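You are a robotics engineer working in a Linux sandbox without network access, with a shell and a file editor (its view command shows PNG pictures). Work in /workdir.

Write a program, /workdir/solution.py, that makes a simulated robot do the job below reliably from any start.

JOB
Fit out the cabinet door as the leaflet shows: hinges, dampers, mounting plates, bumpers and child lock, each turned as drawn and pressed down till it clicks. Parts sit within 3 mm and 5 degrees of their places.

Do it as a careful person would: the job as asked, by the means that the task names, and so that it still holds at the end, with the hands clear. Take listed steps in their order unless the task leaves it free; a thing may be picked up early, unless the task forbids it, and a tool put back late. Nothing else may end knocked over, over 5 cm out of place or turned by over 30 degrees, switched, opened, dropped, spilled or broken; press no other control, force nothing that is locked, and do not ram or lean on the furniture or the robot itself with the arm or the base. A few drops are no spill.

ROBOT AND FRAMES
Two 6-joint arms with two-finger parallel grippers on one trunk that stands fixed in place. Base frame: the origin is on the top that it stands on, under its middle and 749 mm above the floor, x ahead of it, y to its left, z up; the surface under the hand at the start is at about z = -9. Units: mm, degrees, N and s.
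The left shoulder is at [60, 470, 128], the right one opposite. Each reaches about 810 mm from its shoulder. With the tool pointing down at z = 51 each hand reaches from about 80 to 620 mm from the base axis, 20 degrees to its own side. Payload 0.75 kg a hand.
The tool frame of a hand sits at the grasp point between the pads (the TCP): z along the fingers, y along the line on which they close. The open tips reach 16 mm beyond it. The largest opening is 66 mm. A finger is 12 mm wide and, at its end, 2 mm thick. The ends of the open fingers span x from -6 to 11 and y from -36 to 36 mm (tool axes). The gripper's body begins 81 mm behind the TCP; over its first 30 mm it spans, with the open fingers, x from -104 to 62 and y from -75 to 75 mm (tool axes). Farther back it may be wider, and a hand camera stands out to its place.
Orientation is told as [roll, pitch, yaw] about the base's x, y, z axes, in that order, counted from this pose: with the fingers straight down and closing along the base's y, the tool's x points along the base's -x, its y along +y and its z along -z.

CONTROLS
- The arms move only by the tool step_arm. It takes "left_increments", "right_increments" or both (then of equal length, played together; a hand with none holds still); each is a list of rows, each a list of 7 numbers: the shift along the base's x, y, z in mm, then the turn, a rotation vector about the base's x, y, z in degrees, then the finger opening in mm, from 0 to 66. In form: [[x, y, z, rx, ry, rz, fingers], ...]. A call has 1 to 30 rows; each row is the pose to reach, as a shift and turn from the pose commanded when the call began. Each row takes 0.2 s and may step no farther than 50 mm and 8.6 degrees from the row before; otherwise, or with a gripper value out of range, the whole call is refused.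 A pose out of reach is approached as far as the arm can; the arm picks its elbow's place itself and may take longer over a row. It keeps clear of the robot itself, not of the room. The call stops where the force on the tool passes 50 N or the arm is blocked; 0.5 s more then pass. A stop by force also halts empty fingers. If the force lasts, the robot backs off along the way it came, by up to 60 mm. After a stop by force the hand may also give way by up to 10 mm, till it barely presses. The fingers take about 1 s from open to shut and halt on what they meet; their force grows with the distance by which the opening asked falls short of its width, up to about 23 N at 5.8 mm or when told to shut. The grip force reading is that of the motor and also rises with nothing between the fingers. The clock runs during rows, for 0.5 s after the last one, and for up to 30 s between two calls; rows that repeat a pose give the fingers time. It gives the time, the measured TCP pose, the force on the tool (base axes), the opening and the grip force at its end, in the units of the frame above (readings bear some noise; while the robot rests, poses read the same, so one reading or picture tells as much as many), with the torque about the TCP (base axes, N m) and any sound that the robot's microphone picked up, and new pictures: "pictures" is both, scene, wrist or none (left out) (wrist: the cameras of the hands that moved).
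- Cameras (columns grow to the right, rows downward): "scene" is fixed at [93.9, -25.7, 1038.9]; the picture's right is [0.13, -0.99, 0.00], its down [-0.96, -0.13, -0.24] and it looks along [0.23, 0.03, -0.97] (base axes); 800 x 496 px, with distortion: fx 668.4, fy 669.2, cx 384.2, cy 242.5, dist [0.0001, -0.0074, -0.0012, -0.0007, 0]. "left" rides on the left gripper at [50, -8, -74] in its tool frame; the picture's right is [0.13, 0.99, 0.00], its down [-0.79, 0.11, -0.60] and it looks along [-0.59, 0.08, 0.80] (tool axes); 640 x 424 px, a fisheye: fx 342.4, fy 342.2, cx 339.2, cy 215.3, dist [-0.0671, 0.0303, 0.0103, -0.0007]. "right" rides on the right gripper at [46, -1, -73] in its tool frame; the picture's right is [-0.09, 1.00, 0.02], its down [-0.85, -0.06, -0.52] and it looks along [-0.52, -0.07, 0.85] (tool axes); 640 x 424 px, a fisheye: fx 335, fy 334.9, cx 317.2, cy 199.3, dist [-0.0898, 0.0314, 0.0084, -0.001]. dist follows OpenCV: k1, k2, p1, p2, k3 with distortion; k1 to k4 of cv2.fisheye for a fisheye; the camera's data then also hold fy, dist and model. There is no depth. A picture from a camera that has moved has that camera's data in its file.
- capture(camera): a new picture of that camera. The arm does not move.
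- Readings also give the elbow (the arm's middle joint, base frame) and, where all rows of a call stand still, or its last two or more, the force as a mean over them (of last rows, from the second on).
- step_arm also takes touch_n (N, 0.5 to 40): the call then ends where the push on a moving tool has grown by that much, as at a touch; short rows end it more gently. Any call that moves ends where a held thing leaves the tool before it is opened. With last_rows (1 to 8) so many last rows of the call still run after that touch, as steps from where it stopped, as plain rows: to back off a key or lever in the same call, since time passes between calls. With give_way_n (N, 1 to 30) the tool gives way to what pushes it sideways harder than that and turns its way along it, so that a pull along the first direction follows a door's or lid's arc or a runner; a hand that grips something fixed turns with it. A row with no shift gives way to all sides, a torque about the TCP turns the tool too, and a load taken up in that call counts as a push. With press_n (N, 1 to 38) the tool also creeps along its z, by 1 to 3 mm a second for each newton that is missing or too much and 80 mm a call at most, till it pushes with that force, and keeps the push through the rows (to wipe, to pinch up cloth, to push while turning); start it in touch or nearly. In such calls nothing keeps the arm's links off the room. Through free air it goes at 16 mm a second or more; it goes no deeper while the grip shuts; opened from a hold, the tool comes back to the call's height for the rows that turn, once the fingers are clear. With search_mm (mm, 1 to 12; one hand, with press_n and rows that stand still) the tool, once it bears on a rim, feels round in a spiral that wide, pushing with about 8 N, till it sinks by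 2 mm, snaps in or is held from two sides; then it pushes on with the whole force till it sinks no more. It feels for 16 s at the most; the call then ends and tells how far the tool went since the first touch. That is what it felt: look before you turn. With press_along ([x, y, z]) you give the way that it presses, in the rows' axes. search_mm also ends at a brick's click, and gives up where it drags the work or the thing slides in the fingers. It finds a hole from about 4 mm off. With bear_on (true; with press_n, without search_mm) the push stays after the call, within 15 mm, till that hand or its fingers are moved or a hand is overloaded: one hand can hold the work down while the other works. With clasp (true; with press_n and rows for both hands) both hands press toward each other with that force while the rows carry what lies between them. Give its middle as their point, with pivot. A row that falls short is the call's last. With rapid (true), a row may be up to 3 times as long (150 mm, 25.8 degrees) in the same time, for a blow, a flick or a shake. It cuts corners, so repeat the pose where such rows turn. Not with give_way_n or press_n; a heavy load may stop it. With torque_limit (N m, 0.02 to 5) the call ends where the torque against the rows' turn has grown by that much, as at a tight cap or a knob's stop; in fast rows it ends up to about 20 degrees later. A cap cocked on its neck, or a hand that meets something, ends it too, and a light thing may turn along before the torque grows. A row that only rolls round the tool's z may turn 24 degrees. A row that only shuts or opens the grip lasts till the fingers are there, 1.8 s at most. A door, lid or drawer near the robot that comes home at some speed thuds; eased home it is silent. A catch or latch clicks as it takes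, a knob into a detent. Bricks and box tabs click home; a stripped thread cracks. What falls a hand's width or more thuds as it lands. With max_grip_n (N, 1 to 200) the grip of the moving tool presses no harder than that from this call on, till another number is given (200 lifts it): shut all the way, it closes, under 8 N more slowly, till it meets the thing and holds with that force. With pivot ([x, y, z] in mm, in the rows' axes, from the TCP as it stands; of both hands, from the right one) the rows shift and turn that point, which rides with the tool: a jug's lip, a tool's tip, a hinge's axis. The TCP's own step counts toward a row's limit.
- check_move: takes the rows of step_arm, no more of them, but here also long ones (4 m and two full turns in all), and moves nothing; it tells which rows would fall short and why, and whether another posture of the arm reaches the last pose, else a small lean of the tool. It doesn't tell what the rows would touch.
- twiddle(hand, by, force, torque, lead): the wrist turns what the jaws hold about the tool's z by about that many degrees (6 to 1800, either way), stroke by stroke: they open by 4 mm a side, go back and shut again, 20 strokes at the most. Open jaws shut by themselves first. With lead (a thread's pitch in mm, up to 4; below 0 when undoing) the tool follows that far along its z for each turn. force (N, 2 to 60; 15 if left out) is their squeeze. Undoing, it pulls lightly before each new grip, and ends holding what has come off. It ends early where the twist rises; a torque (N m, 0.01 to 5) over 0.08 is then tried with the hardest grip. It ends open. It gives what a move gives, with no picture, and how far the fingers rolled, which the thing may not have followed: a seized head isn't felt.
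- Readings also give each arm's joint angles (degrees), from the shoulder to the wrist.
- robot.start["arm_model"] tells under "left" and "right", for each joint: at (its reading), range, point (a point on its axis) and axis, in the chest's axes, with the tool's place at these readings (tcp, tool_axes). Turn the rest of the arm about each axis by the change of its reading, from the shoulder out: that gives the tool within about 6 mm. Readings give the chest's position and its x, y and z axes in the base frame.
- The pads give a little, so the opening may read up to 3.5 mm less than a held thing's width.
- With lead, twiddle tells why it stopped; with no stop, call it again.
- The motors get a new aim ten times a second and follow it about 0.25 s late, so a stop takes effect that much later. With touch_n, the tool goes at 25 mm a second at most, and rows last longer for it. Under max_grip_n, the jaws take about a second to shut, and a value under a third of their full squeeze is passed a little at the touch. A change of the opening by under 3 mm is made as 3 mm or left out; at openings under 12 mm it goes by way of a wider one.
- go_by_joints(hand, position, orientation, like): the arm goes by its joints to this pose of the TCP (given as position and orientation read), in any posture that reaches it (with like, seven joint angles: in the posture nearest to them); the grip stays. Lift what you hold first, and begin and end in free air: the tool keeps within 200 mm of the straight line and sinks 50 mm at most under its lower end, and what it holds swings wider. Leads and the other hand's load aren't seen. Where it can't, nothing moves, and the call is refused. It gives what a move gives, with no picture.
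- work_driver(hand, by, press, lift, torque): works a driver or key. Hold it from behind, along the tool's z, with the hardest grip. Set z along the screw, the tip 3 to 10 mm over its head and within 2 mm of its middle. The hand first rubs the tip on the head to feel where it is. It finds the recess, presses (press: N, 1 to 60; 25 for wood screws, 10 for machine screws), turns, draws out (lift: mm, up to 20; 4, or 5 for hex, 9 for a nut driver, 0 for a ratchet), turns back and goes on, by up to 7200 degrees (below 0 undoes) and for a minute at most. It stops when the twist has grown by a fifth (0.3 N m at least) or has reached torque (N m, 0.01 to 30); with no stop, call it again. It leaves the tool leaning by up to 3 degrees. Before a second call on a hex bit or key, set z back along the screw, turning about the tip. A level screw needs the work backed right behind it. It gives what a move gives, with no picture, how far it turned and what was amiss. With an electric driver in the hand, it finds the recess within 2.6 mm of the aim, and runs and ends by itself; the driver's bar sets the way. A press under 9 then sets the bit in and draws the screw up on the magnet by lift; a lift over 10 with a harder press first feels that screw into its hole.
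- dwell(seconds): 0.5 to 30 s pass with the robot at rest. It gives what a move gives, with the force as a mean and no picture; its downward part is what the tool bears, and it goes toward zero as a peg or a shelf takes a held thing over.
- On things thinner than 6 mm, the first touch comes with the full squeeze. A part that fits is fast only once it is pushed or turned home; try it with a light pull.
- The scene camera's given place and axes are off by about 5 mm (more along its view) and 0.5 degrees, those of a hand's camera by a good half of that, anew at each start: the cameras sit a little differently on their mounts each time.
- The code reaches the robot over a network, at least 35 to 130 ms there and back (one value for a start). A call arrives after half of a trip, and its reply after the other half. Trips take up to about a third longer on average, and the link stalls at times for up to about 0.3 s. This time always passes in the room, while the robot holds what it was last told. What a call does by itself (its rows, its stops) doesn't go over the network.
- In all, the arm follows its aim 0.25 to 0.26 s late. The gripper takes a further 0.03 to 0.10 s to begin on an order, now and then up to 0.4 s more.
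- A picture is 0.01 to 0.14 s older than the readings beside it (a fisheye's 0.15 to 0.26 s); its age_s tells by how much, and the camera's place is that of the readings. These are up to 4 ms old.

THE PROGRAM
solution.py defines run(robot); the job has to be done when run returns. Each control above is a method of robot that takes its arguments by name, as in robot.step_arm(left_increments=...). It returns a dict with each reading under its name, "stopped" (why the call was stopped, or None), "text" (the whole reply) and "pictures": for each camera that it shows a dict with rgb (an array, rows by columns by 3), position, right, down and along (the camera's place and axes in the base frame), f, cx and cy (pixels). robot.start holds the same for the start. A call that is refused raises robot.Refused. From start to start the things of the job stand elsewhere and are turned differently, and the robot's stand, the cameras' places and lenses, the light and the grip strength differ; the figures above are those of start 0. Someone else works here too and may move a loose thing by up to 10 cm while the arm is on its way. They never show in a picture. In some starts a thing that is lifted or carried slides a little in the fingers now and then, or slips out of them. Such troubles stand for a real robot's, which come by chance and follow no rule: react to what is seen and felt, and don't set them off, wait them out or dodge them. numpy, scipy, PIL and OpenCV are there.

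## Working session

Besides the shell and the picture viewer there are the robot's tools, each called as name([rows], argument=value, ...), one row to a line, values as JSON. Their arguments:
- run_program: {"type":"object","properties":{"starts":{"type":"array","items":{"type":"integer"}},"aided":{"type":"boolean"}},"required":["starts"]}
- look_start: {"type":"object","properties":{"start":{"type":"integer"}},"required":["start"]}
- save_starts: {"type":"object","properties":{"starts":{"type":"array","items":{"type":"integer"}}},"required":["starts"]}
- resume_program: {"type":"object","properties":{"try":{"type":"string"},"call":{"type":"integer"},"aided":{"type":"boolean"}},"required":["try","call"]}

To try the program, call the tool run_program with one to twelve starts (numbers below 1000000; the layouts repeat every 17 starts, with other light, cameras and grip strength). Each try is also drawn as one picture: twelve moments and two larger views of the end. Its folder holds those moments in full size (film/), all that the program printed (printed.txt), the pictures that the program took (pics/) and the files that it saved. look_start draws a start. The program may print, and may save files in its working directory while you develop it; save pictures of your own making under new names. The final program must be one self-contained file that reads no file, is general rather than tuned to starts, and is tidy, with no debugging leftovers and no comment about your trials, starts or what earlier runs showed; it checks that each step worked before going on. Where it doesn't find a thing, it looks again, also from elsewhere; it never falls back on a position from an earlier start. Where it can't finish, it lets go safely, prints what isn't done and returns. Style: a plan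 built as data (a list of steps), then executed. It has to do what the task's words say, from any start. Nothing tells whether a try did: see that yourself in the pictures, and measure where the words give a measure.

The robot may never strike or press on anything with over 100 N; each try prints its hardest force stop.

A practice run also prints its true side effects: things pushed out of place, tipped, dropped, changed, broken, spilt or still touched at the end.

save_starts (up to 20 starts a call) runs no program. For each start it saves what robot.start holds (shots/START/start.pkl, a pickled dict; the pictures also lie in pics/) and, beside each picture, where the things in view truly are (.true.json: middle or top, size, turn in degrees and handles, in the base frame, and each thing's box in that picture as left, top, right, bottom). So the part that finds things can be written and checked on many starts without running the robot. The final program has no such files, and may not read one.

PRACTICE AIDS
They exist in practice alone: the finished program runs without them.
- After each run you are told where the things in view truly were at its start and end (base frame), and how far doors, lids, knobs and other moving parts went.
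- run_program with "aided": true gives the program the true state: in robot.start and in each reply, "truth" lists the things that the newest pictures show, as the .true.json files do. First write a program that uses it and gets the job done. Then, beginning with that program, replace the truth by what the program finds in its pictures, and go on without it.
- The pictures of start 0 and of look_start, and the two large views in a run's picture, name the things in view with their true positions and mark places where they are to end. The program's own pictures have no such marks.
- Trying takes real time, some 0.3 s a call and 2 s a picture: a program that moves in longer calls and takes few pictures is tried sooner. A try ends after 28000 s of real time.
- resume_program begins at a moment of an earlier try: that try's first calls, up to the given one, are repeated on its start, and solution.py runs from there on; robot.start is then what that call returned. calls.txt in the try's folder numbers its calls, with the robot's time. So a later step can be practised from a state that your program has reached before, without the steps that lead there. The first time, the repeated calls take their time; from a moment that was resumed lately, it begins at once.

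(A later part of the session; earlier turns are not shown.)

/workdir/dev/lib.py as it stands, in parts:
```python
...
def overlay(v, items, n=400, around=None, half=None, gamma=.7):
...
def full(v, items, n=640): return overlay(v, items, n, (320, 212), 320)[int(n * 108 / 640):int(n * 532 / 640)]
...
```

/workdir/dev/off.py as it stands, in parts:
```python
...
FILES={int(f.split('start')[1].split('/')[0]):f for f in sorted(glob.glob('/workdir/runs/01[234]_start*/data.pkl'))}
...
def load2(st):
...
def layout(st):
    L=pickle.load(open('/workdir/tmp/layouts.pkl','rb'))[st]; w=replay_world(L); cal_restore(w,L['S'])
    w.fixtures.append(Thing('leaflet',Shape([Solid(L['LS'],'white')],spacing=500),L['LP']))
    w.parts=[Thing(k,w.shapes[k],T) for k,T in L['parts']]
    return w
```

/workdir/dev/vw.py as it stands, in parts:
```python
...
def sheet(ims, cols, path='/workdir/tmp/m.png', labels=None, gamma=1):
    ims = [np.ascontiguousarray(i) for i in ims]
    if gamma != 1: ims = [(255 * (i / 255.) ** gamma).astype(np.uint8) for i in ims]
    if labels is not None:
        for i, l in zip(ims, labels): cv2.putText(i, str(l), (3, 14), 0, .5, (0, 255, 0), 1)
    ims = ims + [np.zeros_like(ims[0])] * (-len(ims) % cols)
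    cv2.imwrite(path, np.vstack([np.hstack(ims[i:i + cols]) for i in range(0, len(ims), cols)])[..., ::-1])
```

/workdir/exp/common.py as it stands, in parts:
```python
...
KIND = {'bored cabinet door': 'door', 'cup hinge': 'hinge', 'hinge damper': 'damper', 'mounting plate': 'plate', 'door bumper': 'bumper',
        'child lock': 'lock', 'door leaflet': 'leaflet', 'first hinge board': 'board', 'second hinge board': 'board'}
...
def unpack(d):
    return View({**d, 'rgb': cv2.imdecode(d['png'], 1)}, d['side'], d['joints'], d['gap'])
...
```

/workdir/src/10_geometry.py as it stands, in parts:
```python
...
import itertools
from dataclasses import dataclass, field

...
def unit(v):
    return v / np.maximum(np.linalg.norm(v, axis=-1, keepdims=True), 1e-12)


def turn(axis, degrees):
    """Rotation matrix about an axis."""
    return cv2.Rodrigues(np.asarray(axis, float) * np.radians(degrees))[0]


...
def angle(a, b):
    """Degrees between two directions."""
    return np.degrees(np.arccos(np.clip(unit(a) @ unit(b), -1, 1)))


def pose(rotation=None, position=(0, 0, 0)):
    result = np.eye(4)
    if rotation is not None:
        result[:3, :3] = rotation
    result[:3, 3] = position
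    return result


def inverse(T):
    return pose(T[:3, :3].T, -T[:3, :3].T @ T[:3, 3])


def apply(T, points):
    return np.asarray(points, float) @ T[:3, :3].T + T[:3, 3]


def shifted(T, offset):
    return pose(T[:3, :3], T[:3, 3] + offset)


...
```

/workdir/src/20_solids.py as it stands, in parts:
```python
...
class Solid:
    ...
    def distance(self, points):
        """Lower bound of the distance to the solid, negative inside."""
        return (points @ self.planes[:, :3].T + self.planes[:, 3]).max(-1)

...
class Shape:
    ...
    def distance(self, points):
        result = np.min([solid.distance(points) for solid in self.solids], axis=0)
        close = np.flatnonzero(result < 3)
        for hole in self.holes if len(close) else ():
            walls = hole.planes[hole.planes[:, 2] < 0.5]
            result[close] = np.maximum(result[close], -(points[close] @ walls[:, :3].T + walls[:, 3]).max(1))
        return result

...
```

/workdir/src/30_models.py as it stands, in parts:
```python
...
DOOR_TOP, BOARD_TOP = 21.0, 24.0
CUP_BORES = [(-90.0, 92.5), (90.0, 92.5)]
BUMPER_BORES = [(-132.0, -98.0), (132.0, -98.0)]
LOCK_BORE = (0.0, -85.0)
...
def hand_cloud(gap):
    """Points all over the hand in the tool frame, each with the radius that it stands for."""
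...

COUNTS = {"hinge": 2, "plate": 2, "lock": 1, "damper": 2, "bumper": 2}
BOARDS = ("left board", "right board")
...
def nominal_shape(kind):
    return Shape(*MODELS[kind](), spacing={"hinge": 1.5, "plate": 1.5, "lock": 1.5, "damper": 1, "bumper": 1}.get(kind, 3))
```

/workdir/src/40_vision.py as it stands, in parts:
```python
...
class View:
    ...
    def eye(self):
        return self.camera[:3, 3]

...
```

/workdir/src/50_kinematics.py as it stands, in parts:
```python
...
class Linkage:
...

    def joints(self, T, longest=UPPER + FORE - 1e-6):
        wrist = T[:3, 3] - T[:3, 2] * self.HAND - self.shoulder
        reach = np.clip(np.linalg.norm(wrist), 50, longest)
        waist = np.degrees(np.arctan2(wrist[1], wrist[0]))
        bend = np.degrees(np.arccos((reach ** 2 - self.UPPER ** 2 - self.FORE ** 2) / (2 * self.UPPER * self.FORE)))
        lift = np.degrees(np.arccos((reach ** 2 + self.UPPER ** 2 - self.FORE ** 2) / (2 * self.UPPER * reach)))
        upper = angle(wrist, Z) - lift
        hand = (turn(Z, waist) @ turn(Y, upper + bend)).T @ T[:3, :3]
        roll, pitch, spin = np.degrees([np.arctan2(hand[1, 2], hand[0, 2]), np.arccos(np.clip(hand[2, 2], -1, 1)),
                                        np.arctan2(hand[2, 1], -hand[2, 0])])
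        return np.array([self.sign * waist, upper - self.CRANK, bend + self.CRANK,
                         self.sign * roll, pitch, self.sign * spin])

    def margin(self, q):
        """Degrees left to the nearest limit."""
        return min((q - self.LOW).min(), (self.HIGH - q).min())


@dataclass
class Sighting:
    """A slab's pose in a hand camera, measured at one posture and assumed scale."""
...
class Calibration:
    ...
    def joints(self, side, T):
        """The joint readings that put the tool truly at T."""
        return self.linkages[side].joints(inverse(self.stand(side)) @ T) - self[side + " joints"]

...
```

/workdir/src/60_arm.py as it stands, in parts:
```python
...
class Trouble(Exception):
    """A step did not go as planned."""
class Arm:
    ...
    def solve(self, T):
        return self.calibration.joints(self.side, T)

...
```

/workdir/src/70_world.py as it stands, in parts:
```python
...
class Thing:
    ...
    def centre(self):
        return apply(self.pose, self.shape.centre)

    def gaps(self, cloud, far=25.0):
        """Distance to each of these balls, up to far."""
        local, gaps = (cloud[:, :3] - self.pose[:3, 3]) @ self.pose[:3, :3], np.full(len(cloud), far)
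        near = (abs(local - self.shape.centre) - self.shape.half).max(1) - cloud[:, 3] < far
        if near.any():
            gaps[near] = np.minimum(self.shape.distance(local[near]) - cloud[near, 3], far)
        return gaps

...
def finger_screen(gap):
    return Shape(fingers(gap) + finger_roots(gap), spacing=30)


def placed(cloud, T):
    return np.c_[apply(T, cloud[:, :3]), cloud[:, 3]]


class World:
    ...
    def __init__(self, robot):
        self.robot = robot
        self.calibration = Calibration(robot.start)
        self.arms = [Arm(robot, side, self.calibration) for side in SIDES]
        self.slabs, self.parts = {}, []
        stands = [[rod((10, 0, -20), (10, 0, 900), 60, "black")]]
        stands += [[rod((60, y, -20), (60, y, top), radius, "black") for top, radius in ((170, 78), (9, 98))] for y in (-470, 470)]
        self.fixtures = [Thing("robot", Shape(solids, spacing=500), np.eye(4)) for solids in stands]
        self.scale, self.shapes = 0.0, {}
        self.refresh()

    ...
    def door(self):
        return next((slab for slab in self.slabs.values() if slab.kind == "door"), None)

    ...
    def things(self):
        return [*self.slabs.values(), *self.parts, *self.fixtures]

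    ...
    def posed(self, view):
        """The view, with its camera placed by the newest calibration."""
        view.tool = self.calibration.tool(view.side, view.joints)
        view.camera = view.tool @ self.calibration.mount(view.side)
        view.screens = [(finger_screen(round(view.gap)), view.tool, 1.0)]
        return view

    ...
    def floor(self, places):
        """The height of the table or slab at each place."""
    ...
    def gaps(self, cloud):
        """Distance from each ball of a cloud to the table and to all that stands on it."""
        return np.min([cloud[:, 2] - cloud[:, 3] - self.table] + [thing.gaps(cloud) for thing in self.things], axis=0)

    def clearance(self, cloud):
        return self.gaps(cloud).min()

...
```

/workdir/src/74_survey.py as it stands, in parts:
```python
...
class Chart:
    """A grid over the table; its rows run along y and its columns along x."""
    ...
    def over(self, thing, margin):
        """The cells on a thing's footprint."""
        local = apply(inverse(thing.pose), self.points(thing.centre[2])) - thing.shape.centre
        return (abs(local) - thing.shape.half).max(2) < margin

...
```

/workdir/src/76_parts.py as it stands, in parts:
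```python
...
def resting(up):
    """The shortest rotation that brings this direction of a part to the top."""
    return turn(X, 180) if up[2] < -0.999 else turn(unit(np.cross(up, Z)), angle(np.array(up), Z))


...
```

```bash
cd /workdir && export OMP_NUM_THREADS=1 OPENBLAS_NUM_THREADS=1 && cp -r src tmp/src_v1 && python3 - <<'E'
import re
p='src/50_kinematics.py'; s=open(p).read()
a=s.index('    def joints(self, T, longest'); b=s.index('@dataclass\nclass Sighting')
s=s[:a]+'''    def joints(self, T, longest=UPPER + FORE - 1e-6):
        """The posture for a pose of the tool, or for each of a stack of poses."""
        x, y, z = (T[..., :3, 3] - T[..., :3, 2] * self.HAND - self.shoulder).T
        reach = np.clip(np.sqrt(x * x + y * y + z * z), 50, longest)
        bend = np.arccos((reach ** 2 - self.UPPER ** 2 - self.FORE ** 2) / (2 * self.UPPER * self.FORE))
        lift = np.arccos((reach ** 2 + self.UPPER ** 2 - self.FORE ** 2) / (2 * self.UPPER * reach))
        waist, upper = np.arctan2(y, x), np.arctan2(np.hypot(x, y), z) - lift
        hand = Rotation.from_euler("ZY", np.stack([waist, upper + bend], -1)).inv().as_matrix() @ T[..., :3, :3]
        roll, spin = np.arctan2(hand[..., 1, 2], hand[..., 0, 2]), np.arctan2(hand[..., 2, 1], -hand[..., 2, 0])
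        pitch = np.arccos(np.clip(hand[..., 2, 2], -1, 1))
        angles = np.stack([self.sign * waist, upper, bend, self.sign * roll, pitch, self.sign * spin], -1)
        return np.degrees(angles) + [0, -self.CRANK, self.CRANK, 0, 0, 0]

    def margin(self, q):
        """Degrees left to the nearest limit."""
        return np.minimum(q - self.LOW, self.HIGH - q).min(-1)


'''+s[b:]
open(p,'w').write(s)
E
cat > src/80_planner.py <<'E'
# ---------------------------------------------------------------- choosing grasps and places to set parts down

@dataclass
class Handling:
    """How a kind of part is handled, in its own frame and at nominal size."""
    depth: float        # how far it sinks into its seat
    top: tuple          # where it is pressed home
    pinches: list       # closing axis, place of the fingertips, width and cost
    stands: list        # upward direction and cost on a level face


HANDLING = {
    "hinge": Handling(11, (0, 9, 64.6),
                      [(X, (0, 11, 46), 17.8, 0), (X, (0, 11, 30), 17.8, 0.2), (Y, (0, 12.65, 48), 19.3, 4)],
                      [(Z, 0), ((0, 0.94, -0.33), 0.5), ((0, -0.98, 0.19), 0.5)]),
    "damper": Handling(7.4, (0, 0, 19.2),
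                       [(X, (0, 0, 9), 23.8, 0), (Y, (0, 1.78, 13), 21.45, 2), (Z, (0, 2, 5.9), 26.6, 1)],
                       [(Z, 0.7), (Y, 0), ((0, -0.95, 0.3), 0), (-Y, 0.5), (X, 0), (-X, 0)]),
    "plate": Handling(44.3, (0, 0, 52),
                      [(Y, (0, 0, 46), 7.4, 0), (X, (0, 0, 46), 10.7, 0.3), (X, (0, 0, 14), 10.7, 1)],
                      [(Y, 0), ((0, -0.79, -0.61), 0), ((0, -0.91, 0.41), 0)]),
    "bumper": Handling(8, (0, 0, 9),
                       [(X, (0, 0, 4.5), 13.8, 0), (X, (0, 0, 2.5), 13.8, 0.5), (Z, (0, 0, 0.5), 17, 3)],
                       [(Y, 1)]),
    "lock": Handling(10, (0, 0, 40),
                     [(X, (0, 0, 8), 46, 0), (Y, (0, 0, 7), 26, 0)],
                     [(Y, 0), (-Y, 0), (X, 1.5), (-X, 1.5)]),
}
TIP = np.array([3.4, 0.2, 15.85])       # the middle between the fingertips, in the tool frame
PLAYS = {7.0: 0.0, 4.5: 0.3, 2.5: 1.0}  # room on each side of a part between the open fingers, and its cost
RETREAT = 32.0


@dataclass(eq=False)
class Grasp:
    pose: np.ndarray    # the tool in the part's frame
    width: float
    cost: float = 0.0


@dataclass(eq=False)
class Place:
    """A pose for a part; in a hole of a slab it has a depth."""
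    pose: np.ndarray
    cost: float = 0.0
    depth: float = 0.0
    slab: Thing = None
    final: bool = False


@dataclass
class Hold:
    """The hand of an arm on a part at one place."""
    arm: Arm
    grasp: Grasp
    place: Place
    opening: float
    cost: float


def backed(T, distance):
    return T @ pose(None, -distance * Z)


@functools.cache
def grasps(kind, scale):
    """The ways to pinch a part without touching it elsewhere."""
    cloud, result = nominal_shape(kind).cloud[:, :3] * scale, []
    for axis, point, width, cost in HANDLING[kind].pinches:
        for closing, degrees in itertools.product((axis, -axis), range(0, 360, 10)):
            along = turn(axis, degrees) @ np.roll(axis, 1)
            T = pose(np.c_[np.cross(closing, along), closing, along], np.multiply(point, scale) + along) @ pose(None, -TIP)
            swept = np.vstack([apply(inverse(backed(T, distance)), cloud) for distance in range(0, 30, 3)])
            if finger_screen(round(width * scale + 4)).distance(swept).min() > 1:
                result.append(Grasp(T, width * scale, cost))
    return result


def variants(kind, place):
    """The place in all the turns that look the same."""
    turns = range(0, 360, 15) if kind == "bumper" else [0]
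    return [replace(place, pose=place.pose @ pose(turn(Z, degrees))) for degrees in turns]


def free_spots(world):
    """Level, empty spots on the table and the slabs, each with its free radius."""
    chart = Chart((90, -540), (560, 540))
    heights = world.floor(chart.places)
    free = cv2.morphologyEx(heights, cv2.MORPH_GRADIENT, np.ones((3, 3))) < 0.5
    free &= (chart.places[..., 0] > 180) | (abs(chart.places[..., 1]) < 350)
    for thing in world.things:
        free &= ~chart.over(thing, 6) | (thing in world.slabs.values())
        for hole in thing.shape.holes:
            free &= np.linalg.norm(chart.places - apply(thing.pose, hole.centre)[:2], axis=2) > hole.radius - 5
    room, spots = cv2.distanceTransform(np.pad(free, 1).astype(np.uint8), cv2.DIST_L2, 5)[1:-1, 1:-1], []
    merits = np.minimum(room, 55) - np.linalg.norm(chart.places - world.door.centre[:2], axis=2) / 100
    while len(spots) < 12 and merits.max() > 22:
        cell = np.unravel_index(merits.argmax(), merits.shape)
        spots.append((np.r_[chart.places[cell], heights[cell]], room[cell]))
        merits[np.linalg.norm(chart.places - chart.places[cell], axis=2) < 95] = 0
    return spots


def resting_places(world, kind):
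    """Where a part can be set down to be taken anew: on a free spot, or in its holder on a board."""
    shape, handling, places = world.shapes[kind], HANDLING[kind], []
    for (spot, room), (up, cost), yaw in itertools.product(free_spots(world), handling.stands, range(0, 360, 30)):
        if room > shape.radius + 5:
            rotation = turn(Z, yaw) @ resting(up)
            T = pose(rotation, np.r_[(spot - rotation @ shape.centre)[:2], spot[2] - (shape.corners @ rotation[2]).min()])
            places.append(Place(T, cost + 20 / (room - shape.radius) + abs(spot[1]) / 500))
    for board in world.slabs.values():
        for T in HOLDERS.get((board.kind, kind), []):
            T = board.pose @ pose(T[:3, :3], T[:3, 3] * world.scale)
            if all(part.gaps(placed(shape.cloud, T)).min() > 8 for part in world.parts):
                places += variants(kind, Place(T, 3, min(handling.depth, 12) * world.scale, board))
    return places


def posture_cost(arm, tools, depths):
    """The cost of each of these tool poses by its tilt and by how near to its limits the arm comes on the way."""
    lifted = tools + (depths + 20)[:, None, None] * np.outer(np.eye(4)[2], np.eye(4)[3])
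    margin = np.min([arm.linkage.margin(arm.solve(T)) for T in (tools, lifted, backed(tools, RETREAT))], axis=0)
    sight = unit(TIP - arm.calibration.mounts[arm.side][:3, 3])
    tilt, slant = (np.arccos(np.clip(-tools[:, 2, :3] @ way, -1, 1)) for way in (Z, sight))
    return np.where(margin > 0.5, 1.2 * tilt ** 2 + (0.3 + 0.7 * (depths > 0)) * slant ** 2 + 4 / (2 + abs(margin)), np.inf)


def tightness(clearance):
    """The cost of passing a thing so closely."""
    return np.where(clearance > -1.2, np.maximum(2 - clearance / 2, 0) ** 2, np.inf)


def hand_room(world, gap, tools):
    """The least distance between the things and the hand at these poses."""
    least = world.clearance(np.vstack([placed(hand_cloud(round(gap)), T) for T in tools]))
    points = np.vstack([apply(thing.pose, thing.shape.cloud[:, :3]) for thing in world.things])
    points = np.vstack([apply(inverse(T), points) for T in tools])
    points = points[np.linalg.norm(points + 15 * Z, axis=1) < 45 + gap / 2]
    return min([least, *finger_screen(round(gap)).distance(points)])


def rate(world, arm, grasp, place):
    """A hold's cost: the open hand comes and goes along its fingers, the shut one straight up and down."""
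    T = shifted(place.pose, 2 * (place.depth > 0) * Z) @ grasp.pose
    shut = hand_room(world, grasp.width, [shifted(T, height * Z) for height in (8, 20, 40, 70)])
    way = [T, backed(T, RETREAT / 2), *(shifted(backed(T, RETREAT), height * Z) for height in (0, 25, 55))]
    best = Hold(arm, grasp, place, 66, np.inf)
    for play, cost in PLAYS.items() if grasp.width else [(0, 0)]:
        if cost + tightness(shut) < best.cost:
            opening = min(grasp.width + 2 * play, 66)
            cost += tightness(min(shut, hand_room(world, opening, way)))
            best = min(best, Hold(arm, grasp, place, opening, cost), key=lambda hold: hold.cost)
    best.cost += grasp.cost / 2 + posture_cost(arm, T[None], np.array([place.depth]))[0]
    return best


def hopeful_costs(world, places, hands):
    """The least that each hand, an arm and a grasp, can cost at each place."""
    poses, depths = np.array([place.pose for place in places]), np.array([place.depth for place in places])
    floors = np.where([place.cost > 0 for place in places], world.floor(poses[:, :3, 3]), world.table)
    costs = np.full((len(places), len(hands)), np.inf)
    for column, (arm, grasp) in enumerate(hands):
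        tools = poses @ grasp.pose
        rows, cloud = np.flatnonzero(tools[:, 2, 2] < -0.45), hand_cloud(round(grasp.width + 5))
        if len(rows):
            lowest = (tools[rows, 2, :3] @ cloud[:, :3].T - cloud[:, 3]).min(1) + tools[rows, 2, 3] + 2 * (depths[rows] > 0)
            costs[rows, column] = posture_cost(arm, tools[rows], depths[rows]) + tightness(lowest - floors[rows]) + grasp.cost / 2
    return costs


def cheapest_moves(costs, tolls, starts, ends, direct):
    """The cheapest chain of moves (row, column, row) from a start to an end; each stop on the way has a toll."""
    to_go = np.where(ends, 0, np.inf)
    for _ in range(4):
        onward = (costs + to_go[:, None]).min(0)
        to_go = np.where(ends, 0, (costs + onward).min(1) + tolls)
    after_first = np.where(ends & (not direct), np.inf, to_go)
    totals = costs[starts] + (costs + after_first[:, None]).min(0)
    if totals.min() == np.inf:
        return []
    row, column = np.unravel_index(totals.argmin(), totals.shape)
    moves = [(starts[row], column, (costs[:, column] + after_first).argmin())]
    while not ends[row := moves[-1][2]]:
        column = (costs[row] + onward).argmin()
        moves.append((row, column, (costs[:, column] + to_go).argmin()))
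    return moves


def plan_moves(world, part, seat, direct=True, holder=None):
    """The moves, each a hold to take the part and one to set it down, that bring a part to its seat."""
    hands = [(arm, grasp) for arm in world.arms for grasp in grasps(part.kind, world.scale)]
    starts = variants(part.kind, Place(part.pose))
    places = starts + variants(part.kind, seat) + resting_places(world, part.kind)
    if holder:
        hands.append((holder, Grasp(inverse(part.pose), holder.gap + 1)))
    costs = hopeful_costs(world, places, hands)
    holds = {}
    if holder:
        costs[:len(starts)] = np.inf
        costs[0, -1], holds[0, len(hands) - 1] = 0, None
    tolls = np.array([3 + place.cost if place.cost else np.inf for place in places])
    ends = np.array([place.final for place in places])
    while moves := cheapest_moves(costs, tolls, np.arange(len(starts)), ends, direct):
        unrated = {(row, column) for start, column, end in moves for row in (start, end)} - set(holds)
        if not unrated:
            return [(holds[start, column], holds[end, column]) for start, column, end in moves]
        for row, column in unrated:
            holds[row, column] = rate(world, *hands[column], places[row])
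            costs[row, column] = holds[row, column].cost
    raise Trouble(f"there is no way to bring the {part.kind} to its seat")


E
python3 - <<'E'
p='/workdir/src/10_geometry.py'; s=open(p).read()
s=s.replace('from dataclasses import dataclass, field','from dataclasses import dataclass, field, replace'); open(p,'w').write(s)
p='/workdir/src/30_models.py'; s=open(p).read()
s=s.replace('''COUNTS = {"hinge": 2''','''SEATS = {
    "hinge": [(x, y, DOOR_TOP) for x, y in CUP_BORES],
    "damper": [(x, y - 10.9, DOOR_TOP + 2) for x, y in CUP_BORES],
    "plate": [(x, y + 20.6, DOOR_TOP + 21.7) for x, y in CUP_BORES],
    "bumper": [(x, y, DOOR_TOP) for x, y in BUMPER_BORES],
    "lock": [(*LOCK_BORE, DOOR_TOP)],
}
HOLDERS = {
    ("left board", "plate"): [pose(turn(Z, yaw), (-42, -4.9, BOARD_TOP)) for yaw in (0, 180)],
    ("right board", "plate"): [pose(turn(Z, yaw), (42, -4.9, BOARD_TOP)) for yaw in (0, 180)],
    ("right board", "lock"): [pose(None, (40, -75, BOARD_TOP))],
}
COUNTS = {"hinge": 2'''); open(p,'w').write(s)
p='/workdir/src/70_world.py'; s=open(p).read()
s=s.replace('self.slabs, self.parts = {}, []','self.slabs, self.parts, self.fitted = {}, [], []').replace('*self.parts, *self.fixtures]','*self.parts, *self.fitted, *self.fixtures]'); open(p,'w').write(s)
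E
cat > dev/g1.py <<'E'
from off import *
def show(h):
    T=h.place.pose@h.grasp.pose
    return '%s t%d%s o%.0f c%.1f'%('SEAT' if h.place.final else 'HOLDER' if h.place.depth else '(%d,%d)up%s'%(*h.place.pose[:2,3],''.join('%+d'%round(x) for x in h.place.pose[2,:3])),angle(T[:3,2],-Z),'^' if T[2,0]>.1 else 'v' if T[2,0]<-.1 else '',(h.opening-h.grasp.width)/2,h.cost)
if __name__=='__main__':
  for st in (map(int,sys.argv[1:]) if sys.argv[1:] else FILES):
    w=layout(st); print('L%d'%(st%17))
    for kind,seats in SEATS.items():
        P=[p for p in w.parts if p.kind==kind]; S=[w.door.pose@pose(None,np.multiply(s,w.scale)) for s in seats]
        P=min(itertools.permutations(P),key=lambda P:sum(np.linalg.norm(p.centre-s[:3,3])**2 for p,s in zip(P,S)))
        for p,T in zip(P,S):
            w.parts.remove(p); t0=time.time()
            try:
                M=plan_moves(w,p,Place(T,0,HANDLING[kind].depth*w.scale,w.door,True))
                if len(M)>1 or M[0][0].cost+M[0][1].cost>4.5 or time.time()-t0>5: print('  ',kind,'%.0fs'%(time.time()-t0),' | '.join('%s%.0f %s > %s'%(a.arm.side[0].upper(),a.grasp.width,show(a) if i==0 else show(a).split(' ',1)[1],show(b)) for i,(a,b) in enumerate(M)),flush=True)
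            except Trouble as e: print('  ',kind,'%.0fs'%(time.time()-t0),e)
            p.pose=T; w.fitted.append(p)
E
cd dev && time python3 g1.py 102 7
```

```text
L0
   damper 1s L25 (316,240)up+0-1+0 t5^ o7 c0.2 > (154,-45)up+0-1+0 t7^ o7 c0.2 | L25 t32v o7 c0.9 > SEAT t39^ o7 c0.8
   damper 3s R28 (411,-128)up+0-1+0 t18 o3 c3.0 > (158,-144)up+0-1+0 t17 o5 c1.9 | R25 t32v o7 c0.8 > SEAT t39^ o7 c0.8
   bumper 4s L18 (309,462)up+0+1+0 t21^ o7 c2.5 > (157,-39)up+0+1+0 t9^ o7 c1.7 | R14 t49v o7 c2.0 > SEAT t40^ o7 c1.3
   bumper 1s R14 (326,-340)up+0+1+0 t51v o2 c5.6 > SEAT t40^ o7 c1.1
   lock 1s R48 (206,-251)up+0+1+0 t50v o7 c1.7 > HOLDER t40^ o7 c0.8 | R48 t9^ o7 c0.3 > SEAT t9^ o7 c0.3
L7
   hinge 1s there is no way to bring the hinge to its seat
   bumper 4s L15 (444,268)up+0+1+0 t28v o5 c2.5 > (154,83)up+0+1+0 t29v o7 c1.1 | L15 t49v o7 c2.0 > SEAT t40^ o7 c1.1
   bumper 2s there is no way to bring the bumper to its seat
real	0m23.914s
user	0m22.770s
sys	0m0.931s
```

```bash
cd /workdir/dev && export OMP_NUM_THREADS=1 OPENBLAS_NUM_THREADS=1 && cat > g2.py <<'E'
from g1 import *
st=int(sys.argv[1]); w=layout(st); kind=sys.argv[2]; p=[p for p in w.parts if p.kind==kind][int(sys.argv[3])]; w.parts.remove(p)
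print(p.pose, len(grasps(kind,w.scale))); print([(s.round().tolist(),round(r)) for s,r in free_spots(w)])
H=[(a,g) for a in w.arms for g in grasps(kind,w.scale)]; S=variants(kind,Place(p.pose)); C=hopeful_costs(w,S,H)
R=[]
for r,c in zip(*np.nonzero(np.isfinite(C))):
    h=rate(w,*H[c],S[r]); T=S[r].pose@H[c][1].pose; cl=placed(hand_cloud(round(h.grasp.width+5)),T)
    G=[(t.gaps(cl).min(),t.kind,hand_cloud(round(h.grasp.width+5))[t.gaps(cl).argmin()].round()) for t in w.things]; R.append((min(h.cost,99)-hand_room(w,h.grasp.width+5,[T]),h,C[r,c],min(G,key=lambda g:g[0]),H[c][0].solve(T).round()))
for m,h,c,g,q in sorted(R,key=lambda r:r[0])[:8]: print('%.1f'%m,h.arm.side,round(h.grasp.width),show(h),'%.1f'%c,g,q)
E
python3 g2.py 7 hinge 0; python3 g2.py 7 bumper 1; cat > g3.py <<'E'
from off import *
ims=[]
for st,kind,n in [(7,'hinge',0),(7,'bumper',1),(102,'bumper',1)]:
    D,w,A=load2(st); t,vs=[c for c in D['close'] if KIND[c[0]['name']]==kind][n]; p=[p for p in layout(st).parts if p.kind==kind][n]
    V=[w.posed(unpack(d)) for d in vs]; ims+=[overlay(v,[(p.shape,p.pose)],300,half=100 if kind=='hinge' else 50) for v in (V*2)[:4]]
sheet(ims,4)
E
python3 g3.py
```

```text
[[  0.84   0.05  -0.54 268.26]
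 [ -0.54   0.06  -0.84 438.61]
 [ -0.01   1.     0.08  11.06]
 [  0.     0.     0.     1.  ]] 158
[([436.0, -432.0, -10.0], 55), ([340.0, -438.0, -10.0], 52), ([174.0, -244.0, -10.0], 43), ([164.0, -142.0, -10.0], 38), ([482.0, 462.0, -10.0], 38), ([158.0, -12.0, -10.0], 35), ([154.0, 84.0, -10.0], 33), ([250.0, 470.0, -10.0], 35), ([250.0, -406.0, -10.0], 35), ([348.0, 50.0, 7.0], 30), ([494.0, 348.0, -10.0], 33), ([346.0, 474.0, -10.0], 33)]
-8.8 left 19 (268,438)up+0+1+0 t5 o7 c0.3 0.3 (np.float64(9.270493598233237), 'left board', array([-2., 14., 16.,  0.])) [ 29. -18. 148.  -9.  52. -89.]
-8.7 left 19 (268,438)up+0+1+0 t4 o7 c0.2 0.2 (np.float64(9.365903921772471), 'left board', array([ -2., -14.,  16.,   0.])) [ 16. -16. 146.   3.  53.  71.]
-8.6 left 19 (268,438)up+0+1+0 t4 o7 c0.3 0.3 (np.float64(9.362035068497228), 'left board', array([ 8., 14., 16.,  0.])) [  18.  -17.  147.    3.   53. -107.]
-8.6 left 19 (268,438)up+0+1+0 t5 o7 c0.3 0.3 (np.float64(9.265647682981445), 'left board', array([  8., -14.,  16.,   0.])) [ 27. -18. 148.  -9.  52.  89.]
-7.9 left 19 (268,438)up+0+1+0 t4 o7 c0.3 0.3 (np.float64(8.239540410346372), 'left board', array([  1., -14.,  16.,   0.])) [ 12. -15. 146.   3.  53.  66.]
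-7.9 left 19 (268,438)up+0+1+0 t4 o7 c0.4 0.4 (np.float64(8.235671557071136), 'left board', array([ 6., 14., 16.,  0.])) [  14.  -16.  146.    3.   53. -112.]
-7.6 left 19 (268,438)up+0+1+0 t14^ o7 c0.3 0.3 (np.float64(8.539923122966599), 'left board', array([ -2., -14.,  16.,   0.])) [  7. -13. 145.  13.  57.  55.]
-7.5 left 19 (268,438)up+0+1+0 t14^ o7 c0.4 0.4 (np.float64(7.842990519671147), 'left board', array([  1., -14.,  16.,   0.])) [  3. -11. 143.  13.  58.  52.]
[[   1.     -0.03   -0.01  439.51]
 [  -0.03   -1.     -0.01 -118.39]
 [  -0.01    0.01   -1.     -0.09]
 [   0.      0.      0.      1.  ]] 216
[([436.0, -432.0, -10.0], 55), ([340.0, -438.0, -10.0], 52), ([174.0, -244.0, -10.0], 43), ([164.0, -142.0, -10.0], 38), ([482.0, 462.0, -10.0], 38), ([158.0, -12.0, -10.0], 35), ([154.0, 84.0, -10.0], 33), ([250.0, -406.0, -10.0], 35), ([348.0, 50.0, 7.0], 30), ([494.0, 348.0, -10.0], 33), ([360.0, 474.0, -10.0], 32), ([148.0, 180.0, -10.0], 29)]
9.4 right 15 (439,-118)up+0+0-1 t10^ o3 c8.2 0.5 (np.float64(-0.17178948837877783), 'door', array([-7., 19.,  0.,  0.])) [ 45.  47.  59.  -4.  82. -39.]
9.4 right 15 (439,-118)up+0+0-1 t10^ o3 c8.2 0.5 (np.float64(-0.17178948837877783), 'door', array([-7., 19.,  0.,  0.])) [ 45.  47.  59.  -4.  82. -39.]
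100.5 right 15 (439,-118)up+0+0-1 t10v o26 cinf 0.6 (np.float64(-1.3479761791004137), 'right board', array([ -7., -19.,   0.,   0.])) [ 46.  44.  64.  -6.  77. 127.]
100.5 right 15 (439,-118)up+0+0-1 t10v o26 cinf 0.6 (np.float64(-1.3479761791004137), 'right board', array([ -7., -19.,   0.,   0.])) [ 46.  44.  64.  -6.  77. 127.]
100.6 right 15 (439,-118)up+0+0-1 t10^ o26 cinf 0.5 (np.float64(-0.7461550197294287), 'door', array([ -7., -19.,   0.,   0.])) [ 46.  45.  62.  -6.  78. -53.]
100.6 right 15 (439,-118)up+0+0-1 t10^ o26 cinf 0.5 (np.float64(-0.7461550197294287), 'door', array([ -7., -19.,   0.,   0.])) [ 46.  45.  62.  -6.  78. -53.]
100.7 right 15 (439,-118)up+0+0-1 t20v o26 cinf 0.9 (np.float64(-0.7779890317572196), 'door', array([ 12., -12.,  -4.,   0.])) [ 47.  53.  48. -10.  94. 142.]
100.7 right 15 (439,-118)up+0+0-1 t20v o26 cinf 0.9 (np.float64(-0.7779890317572196), 'door', array([ 12., -12.,  -4.,   0.])) [ 47.  53.  48. -10.  94. 142.]
```

View /workdir/tmp/m.png

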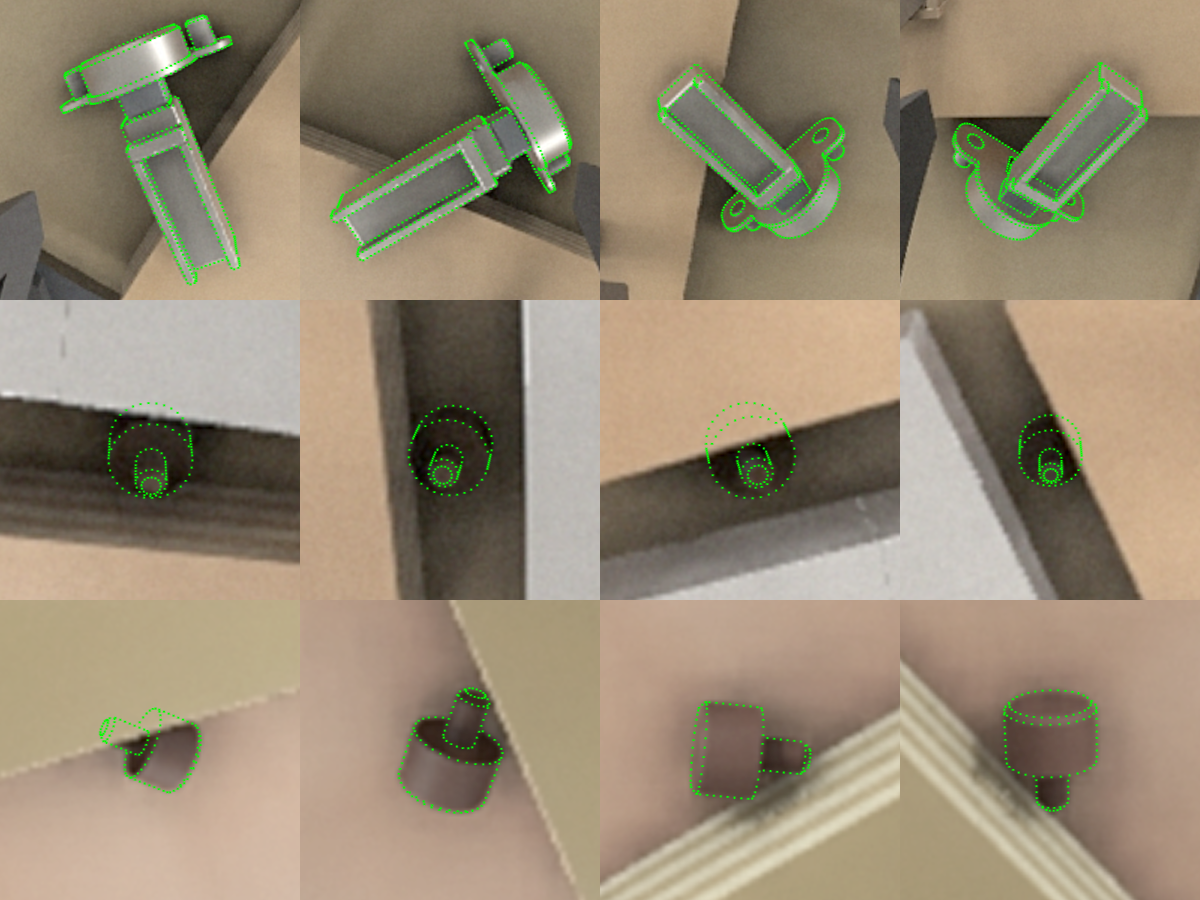

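```bash
cd /workdir/dev && export OMP_NUM_THREADS=1 OPENBLAS_NUM_THREADS=1 && python3 - <<'E'
p='/workdir/src/80_planner.py'; s=open(p).read()
s=s.replace('''    room, spots = cv2.distanceTransform(np.pad(free, 1).astype(np.uint8), cv2.DIST_L2, 5)[1:-1, 1:-1], []
    merits = np.minimum(room, 55) - np.linalg.norm(chart.places - world.door.centre[:2], axis=2) / 100
''','''    room = cv2.distanceTransform(np.pad(free, 1).astype(np.uint8), cv2.DIST_L2, 5)[1:-1, 1:-1] * chart.CELL
    merits, spots = np.minimum(room, 55) - np.linalg.norm(chart.places - world.door.centre[:2], axis=2) / 100, []
''')
s=s.replace('''[(X, (0, 0, 4.5), 13.8, 0), (X, (0, 0, 2.5), 13.8, 0.5), (Z, (0, 0, 0.5), 17, 3)],
                       [(Y, 1)]),''','''[(X, (0, 0, 4.5), 13.8, 0), (X, (0, 0, 2.5), 13.8, 0.5), (X, (0, 0, -4.5), 4.9, 2), (Z, (0, 0, 0.5), 17, 4)],
                       [(Y, 1), (-Z, 0)]),''')
s=s.replace('len(spots) < 12','len(spots) < 16')
open(p,'w').write(s)
E
(python3 g1.py 7 102 103 104 105 106 107 108 > ../tmp/o1.txt &  python3 g1.py 110 111 112 113 114 115 116 117 118 > ../tmp/o2.txt; wait); cat ../tmp/o1.txt ../tmp/o2.txt
```

```text
L7
   hinge 1s L19 (268,438)up+0+1+0 t45^ o7 c1.0 > (347,48)up+0+0+1 t40v o7 c1.1 | L19 t9^ o7 c0.2 > SEAT t9^ o7 c0.2
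   bumper 4s L15 (444,268)up+0+1+0 t28v o5 c2.5 > (348,50)up+0+1+0 t29v o7 c1.1 | L15 t49v o7 c2.0 > SEAT t40^ o7 c1.1
   bumper 14s R5 (439,-118)up+0+0-1 t10^ o7 c3.6 > (348,50)up+0+0-1 t9^ o7 c1.3 | L15 t39^ o7 c1.3 > (348,50)up+0+1+0 t49v o7 c2.2 | R15 t49v o7 c2.1 > SEAT t40^ o7 c1.0
L0
   damper 1s L25 (316,240)up+0-1+0 t5^ o7 c0.2 > (340,50)up+0-1+0 t7^ o7 c0.2 | L25 t32v o7 c0.8 > SEAT t39^ o7 c0.8
   damper 3s R28 (411,-128)up+0-1+0 t18 o3 c3.0 > (168,-38)up+0-1+0 t17 o5 c1.9 | R25 t32v o7 c0.9 > SEAT t39^ o7 c0.8
   bumper 4s L18 (309,462)up+0+1+0 t26^ o7 c3.0 > (344,56)up+0+1+0 t0 o7 c2.2 | L14 t49v o7 c2.0 > SEAT t40^ o7 c1.1
   bumper 2s R14 (326,-340)up+0+1+0 t51v o2 c5.6 > SEAT t40^ o7 c1.1
   lock 1s R48 (206,-251)up+0+1+0 t9^ o7 c0.2 > (344,40)up+0+1+0 t9^ o7 c0.3 | L48 t49v o7 c1.7 > SEAT t40^ o7 c0.8
L1
   damper 1s L22 (418,307)up+0+1+0 t10^ o7 c0.2 > (170,-97)up+0+1+0 t9^ o7 c0.3 | R22 t49v o7 c1.7 > SEAT t40^ o7 c0.9
   bumper 4s R13 (414,-100)up+0+1+0 t18^ o2 c4.1 > (164,-109)up+0+1+0 t9^ o7 c0.5 | R13 t49v o7 c2.6 > SEAT t40^ o7 c1.8
   bumper 3s L13 (267,446)up+0+0-1 t40^ o7 c1.6 > (452,292)up+0+1+0 t49v o7 c2.8 | L13 t49v o7 c2.5 > SEAT t40^ o7 c1.5
   lock 1s R43 (154,-224)up+0+1+0 t10^ o7 c0.2 > (176,-102)up+0+1+0 t9^ o7 c0.2 | R43 t49v o7 c1.7 > SEAT t40^ o7 c0.8
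L2
   damper 1s R24 (408,-270)up+0+1+0 t0 o7 c0.3 > (271,-34)up+0+1+0 t0 o7 c0.2 | R24 t49v o7 c1.6 > SEAT t40^ o7 c2.5
   damper 1s L24 (250,144)up+0+1+0 t2 o5 c0.5 > (268,-37)up+0+1+0 t0 o7 c0.3 | R24 t39^ o7 c0.7 > (273,-38)up+0+0+1 t50v o7 c1.6 | R24 t9^ o7 c0.2 > SEAT t9^ o7 c0.3
L3
   damper 1s there is no way to bring the damper to its seat
   damper 2s R22 (242,-353)up+0+0-1 t40^ o7 c2.9 > (307,38)up+1+0+0 t49v o7 c2.7 | R27 t49v o7 c2.1 > (319,42)up+0+1+0 t40^ o7 c1.2 | L24 t49v o7 c1.6 > SEAT t40^ o7 c0.8
   bumper 5s R17 (216,-138)up+0+1+0 t27^ o4 c3.4 > (314,40)up+0+1+0 t9^ o7 c2.3 | R14 t49v o7 c2.3 > SEAT t40^ o7 c1.2
   lock 1s R47 (188,-371)up+0-1+0 t10^ o7 c0.3 > (458,-350)up+0-1+0 t9^ o7 c0.2 | R47 t50v o7 c1.6 > SEAT t39^ o7 c0.9
L4
   damper 1s R23 (362,-182)up+0+1+0 t9^ o7 c0.2 > (319,0)up+0+1+0 t9^ o7 c0.2 | R23 t39^ o7 c0.7 > (315,0)up+0+0+1 t50v o7 c1.6 | R23 t9^ o7 c0.3 > SEAT t9^ o7 c0.2
L5
   damper 2s L28 (419,210)up+0+1+0 t10^ o7 c0.7 > (382,29)up+0+1+0 t9^ o7 c0.7 | L25 t49v o7 c1.6 > (381,34)up+0+0+1 t40^ o7 c0.7 | L25 t9^ o7 c0.3 > SEAT t9^ o7 c0.3
   bumper 4s R5 (487,-313)up+0+1+0 t38^ o7 c1.9 > (382,35)up+0+1+0 t40^ o7 c1.9 | L15 t49v o7 c2.0 > SEAT t40^ o7 c1.1
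   lock 1s R49 (225,-339)up+0+1+0 t10^ o7 c0.2 > (382,19)up+0+1+0 t9^ o7 c0.3 | L49 t49v o7 c1.6 > SEAT t40^ o7 c1.2
L6
   damper 2s L22 (201,258)up+0+0-1 t40^ o7 c2.2 > (353,86)up+1+0+0 t49v o7 c2.6 | L22 t30^ o7 c1.5 > (188,71)up+0+0+1 t59v o7 c3.2 | L24 t9^ o7 c0.2 > SEAT t9^ o7 c0.2
   damper 3s R24 (264,-316)up+0+0-1 t49v o7 c1.9 > (227,-208)up+0+1+0 t40^ o7 c0.7 | R24 t39^ o7 c0.7 > (361,88)up+0+0+1 t50v o7 c1.6 | L24 t20^ o7 c0.3 > SEAT t20^ o7 c0.4
   plate 1s R11 (415,-220)up+0+0+1 t19^ o7 c0.5 > (188,-1)up+0-1+0 t45v o7 c1.5 | R11 t25v o7 c0.8 > SEAT t39^ o7 c1.0
   bumper 5s L17 (367,457)up-1+1+0 t41^ o4 c3.6 > (360,88)up+0+1+0 t0 o7 c2.2 | L14 t49v o7 c2.1 > SEAT t40^ o7 c1.2
   bumper 2s R14 (420,-85)up+0+1+0 t1 o7 c0.2 > (201,-23)up+0+1+0 t0 o7 c0.2 | R14 t39v o7 c1.4 > SEAT t50^ o7 c2.1
L8
   damper 2s L28 (469,350)up+0+1+0 t0 o7 c0.7 > (380,76)up+0+1+0 t0 o7 c0.7 | R25 t49v o7 c1.7 > SEAT t40^ o7 c0.8
   damper 1s R25 (314,-430)up+0+1+0 t9^ o7 c0.2 > (189,-116)up+0+1+0 t9^ o7 c0.2 | R25 t49v o7 c1.6 > SEAT t40^ o7 c0.9
   bumper 2s L15 (365,215)up+0+1+0 t32^ o7 c0.6 > SEAT t59v o7 c4.8
   bumper 12s there is no way to bring the bumper to its seat
   lock 1s there is no way to bring the lock to its seat
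L9
   damper 2s L27 (207,425)up+0+1+0 t18^ o7 c0.9 > (335,37)up+0+1+0 t19^ o7 c0.8 | L24 t49v o7 c1.7 > (158,17)up+0+0+1 t40^ o7 c0.7 | L24 t9^ o7 c0.2 > SEAT t9^ o7 c0.2
   damper 2s R27 (461,-130)up+0+1+0 t10^ o5 c1.6 > (335,40)up+0+1+0 t9^ o7 c0.8 | L24 t49v o7 c1.5 > (158,17)up+0+0+1 t40^ o7 c0.7 | R24 t0 o7 c0.2 > SEAT t0 o7 c0.4
   bumper 5s L14 (221,236)up+0-1+0 t43^ o3 c7.6 > SEAT t49v o7 c3.7
   bumper 4s R14 (230,-240)up+0-1+0 t35^ o3 c5.2 > SEAT t59v o7 c5.1
   lock 1s R46 (220,-322)up+0+1+0 t9^ o7 c0.2 > (345,40)up+0+1+0 t9^ o7 c0.3 | L46 t49v o7 c1.5 > SEAT t40^ o7 c0.8
L10
   damper 1s L25 (397,228)up+0+1+0 t0 o7 c0.7 > (351,-6)up+0+1+0 t0 o7 c0.8 | L23 t49v o7 c1.7 > SEAT t40^ o7 c0.9
   damper 1s R23 (186,-338)up+0+1+0 t1 o7 c0.3 > (351,2)up+0+1+0 t0 o7 c0.2 | R23 t39v o7 c1.1 > SEAT t50^ o7 c1.3
   bumper 5s L16 (237,409)up+0+1+0 t28^ o4 c3.3 > (442,277)up+0+1+0 t9^ o7 c2.2 | L13 t49v o7 c2.5 > SEAT t40^ o7 c1.4
   bumper 3s R13 (369,-284)up+0+1+0 t2 o7 c0.5 > (353,-1)up+0+1+0 t0 o7 c0.2 | R13 t39v o7 c1.6 > SEAT t50^ o7 c2.6
L11
   damper 1s L24 (310,451)up+0+1+0 t10^ o7 c0.2 > (298,26)up+0+1+0 t9^ o7 c0.2 | L24 t39^ o7 c0.7 > (293,26)up+0+0+1 t50v o7 c1.7 | L24 t9^ o7 c0.2 > SEAT t9^ o7 c0.2
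   damper 1s R24 (166,-212)up+0+1+0 t48v o7 c1.6 > (293,26)up+0+0+1 t40^ o7 c0.7 | R24 t9^ o7 c0.2 > SEAT t9^ o7 c0.3
   bumper 3s R14 (228,-336)up+0+1+0 t15 o4 c1.9 > (292,25)up+0+1+0 t0 o7 c0.3 | L14 t49v o7 c2.2 > SEAT t40^ o7 c1.2
L12
   damper 1s R24 (494,-207)up+0+1+0 t0 o7 c0.2 > (144,-17)up+0+1+0 t0 o7 c0.2 | R24 t49v o7 c1.6 > (236,-58)up+0+0+1 t40^ o7 c0.8 | R24 t20^ o7 c0.3 > SEAT t20^ o7 c0.4
   bumper 6s there is no way to bring the bumper to its seat
L13
   damper 2s L28 (297,258)up+0+1+0 t1 o4 c1.6 > (142,10)up+0+1+0 t0 o7 c0.7 | L25 t49v o7 c1.6 > (144,15)up+0+0+1 t40^ o7 c0.7 | L25 t9^ o7 c0.2 > SEAT t9^ o7 c0.2
   damper 1s R25 (434,-288)up+0+1+0 t29^ o4 c1.2 > (237,-17)up+0+0+1 t59v o7 c3.5 | L25 t20^ o7 c0.3 > SEAT t20^ o7 c0.8
   plate 1s R11 (425,-193)up+0+0+1 t20v o7 c0.9 > (132,39)up+0-1+0 t45^ o7 c1.1 | R11 t15v o7 c0.5 > SEAT t49^ o7 c1.6
   bumper 3s L14 (200,355)up+0+1+0 t10^ o7 c0.6 > (218,77)up+0+1+0 t9^ o7 c0.2 | L14 t49v o7 c2.0 > SEAT t40^ o7 c1.2
   lock 1s R48 (245,-184)up+0+1+0 t9^ o7 c0.1 > (132,8)up+0+1+0 t9^ o7 c0.2 | L48 t49v o7 c1.5 > SEAT t40^ o7 c0.8
L14
   hinge 1s R18 (388,-367)up+0+1+0 t8^ o7 c0.2 > (440,-438)up+0+1+0 t9^ o7 c0.3 | R18 t49v o7 c1.6 > (289,45)up+0+0+1 t59^ o7 c1.5 | L18 t9^ o7 c0.2 > SEAT t9^ o7 c0.2
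   damper 2s R24 (250,-127)up+0+0-1 t38^ o7 c2.1 > (236,-237)up+0+1+0 t49v o7 c1.8 | L24 t49v o7 c1.7 > SEAT t40^ o7 c0.9
   bumper 3s L14 (239,361)up+0+1+0 t53v o2 c6.2 > SEAT t40^ o7 c1.3
   bumper 3s R14 (158,-273)up+0+1+0 t13^ o4 c1.1 > (151,-108)up+0+1+0 t9^ o7 c0.2 | R14 t49v o7 c2.2 > SEAT t40^ o7 c1.2
   lock 1s R46 (149,-318)up+0+1+0 t10^ o7 c0.3 > (303,51)up+0+1+0 t9^ o7 c0.2 | L46 t49v o7 c1.6 > SEAT t40^ o7 c0.9
L15
   hinge 1s R19 (493,-199)up+0+1+0 t35v o7 c1.0 > (418,-470)up+0+0+1 t50^ o7 c1.1 | R19 t9^ o7 c0.1 > SEAT t9^ o7 c0.3
   damper 1s L28 (415,397)up+0+1+0 t9^ o7 c0.7 > (350,20)up+0+1+0 t9^ o7 c0.7 | L25 t39^ o7 c0.7 > (345,20)up+0+0+1 t50v o7 c1.6 | L25 t9^ o7 c0.2 > SEAT t9^ o7 c0.3
   damper 2s R28 (267,-368)up+0+1+0 t20^ o5 c1.8 > (350,20)up+0+1+0 t19^ o7 c0.8 | L25 t39^ o7 c0.7 > (344,18)up+0+0+1 t50v o7 c1.7 | R25 t9^ o7 c0.2 > SEAT t9^ o7 c0.3
   bumper 3s L15 (449,212)up+0+1+0 t20^ o4 c1.5 > (156,109)up+0+1+0 t20^ o7 c0.5 | L15 t49v o7 c2.0 > SEAT t40^ o7 c1.0
   bumper 9s R15 (406,-225)up-1+1+0 t30 o2 c6.7 > (344,20)up+0+1+0 t0 o7 c0.3 | R15 t49v o7 c1.9 > SEAT t40^ o7 c1.0
L16
   hinge 1s there is no way to bring the hinge to its seat
   damper 1s L24 (292,429)up+0+1+0 t8^ o7 c0.2 > (335,80)up+0+1+0 t9^ o7 c0.2 | R24 t49v o7 c1.7 > SEAT t40^ o7 c1.2
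   bumper 3s L14 (303,226)up+0+1+0 t12^ o7 c0.2 > (329,79)up+0+1+0 t9^ o7 c0.2 | L14 t49v o7 c2.3 > SEAT t40^ o7 c1.3
   bumper 2s R14 (293,-322)up+0+0-1 t42^ o7 c1.7 > (428,-423)up+0+1+0 t49v o7 c2.6 | R14 t49v o7 c2.3 > SEAT t40^ o7 c1.5
```

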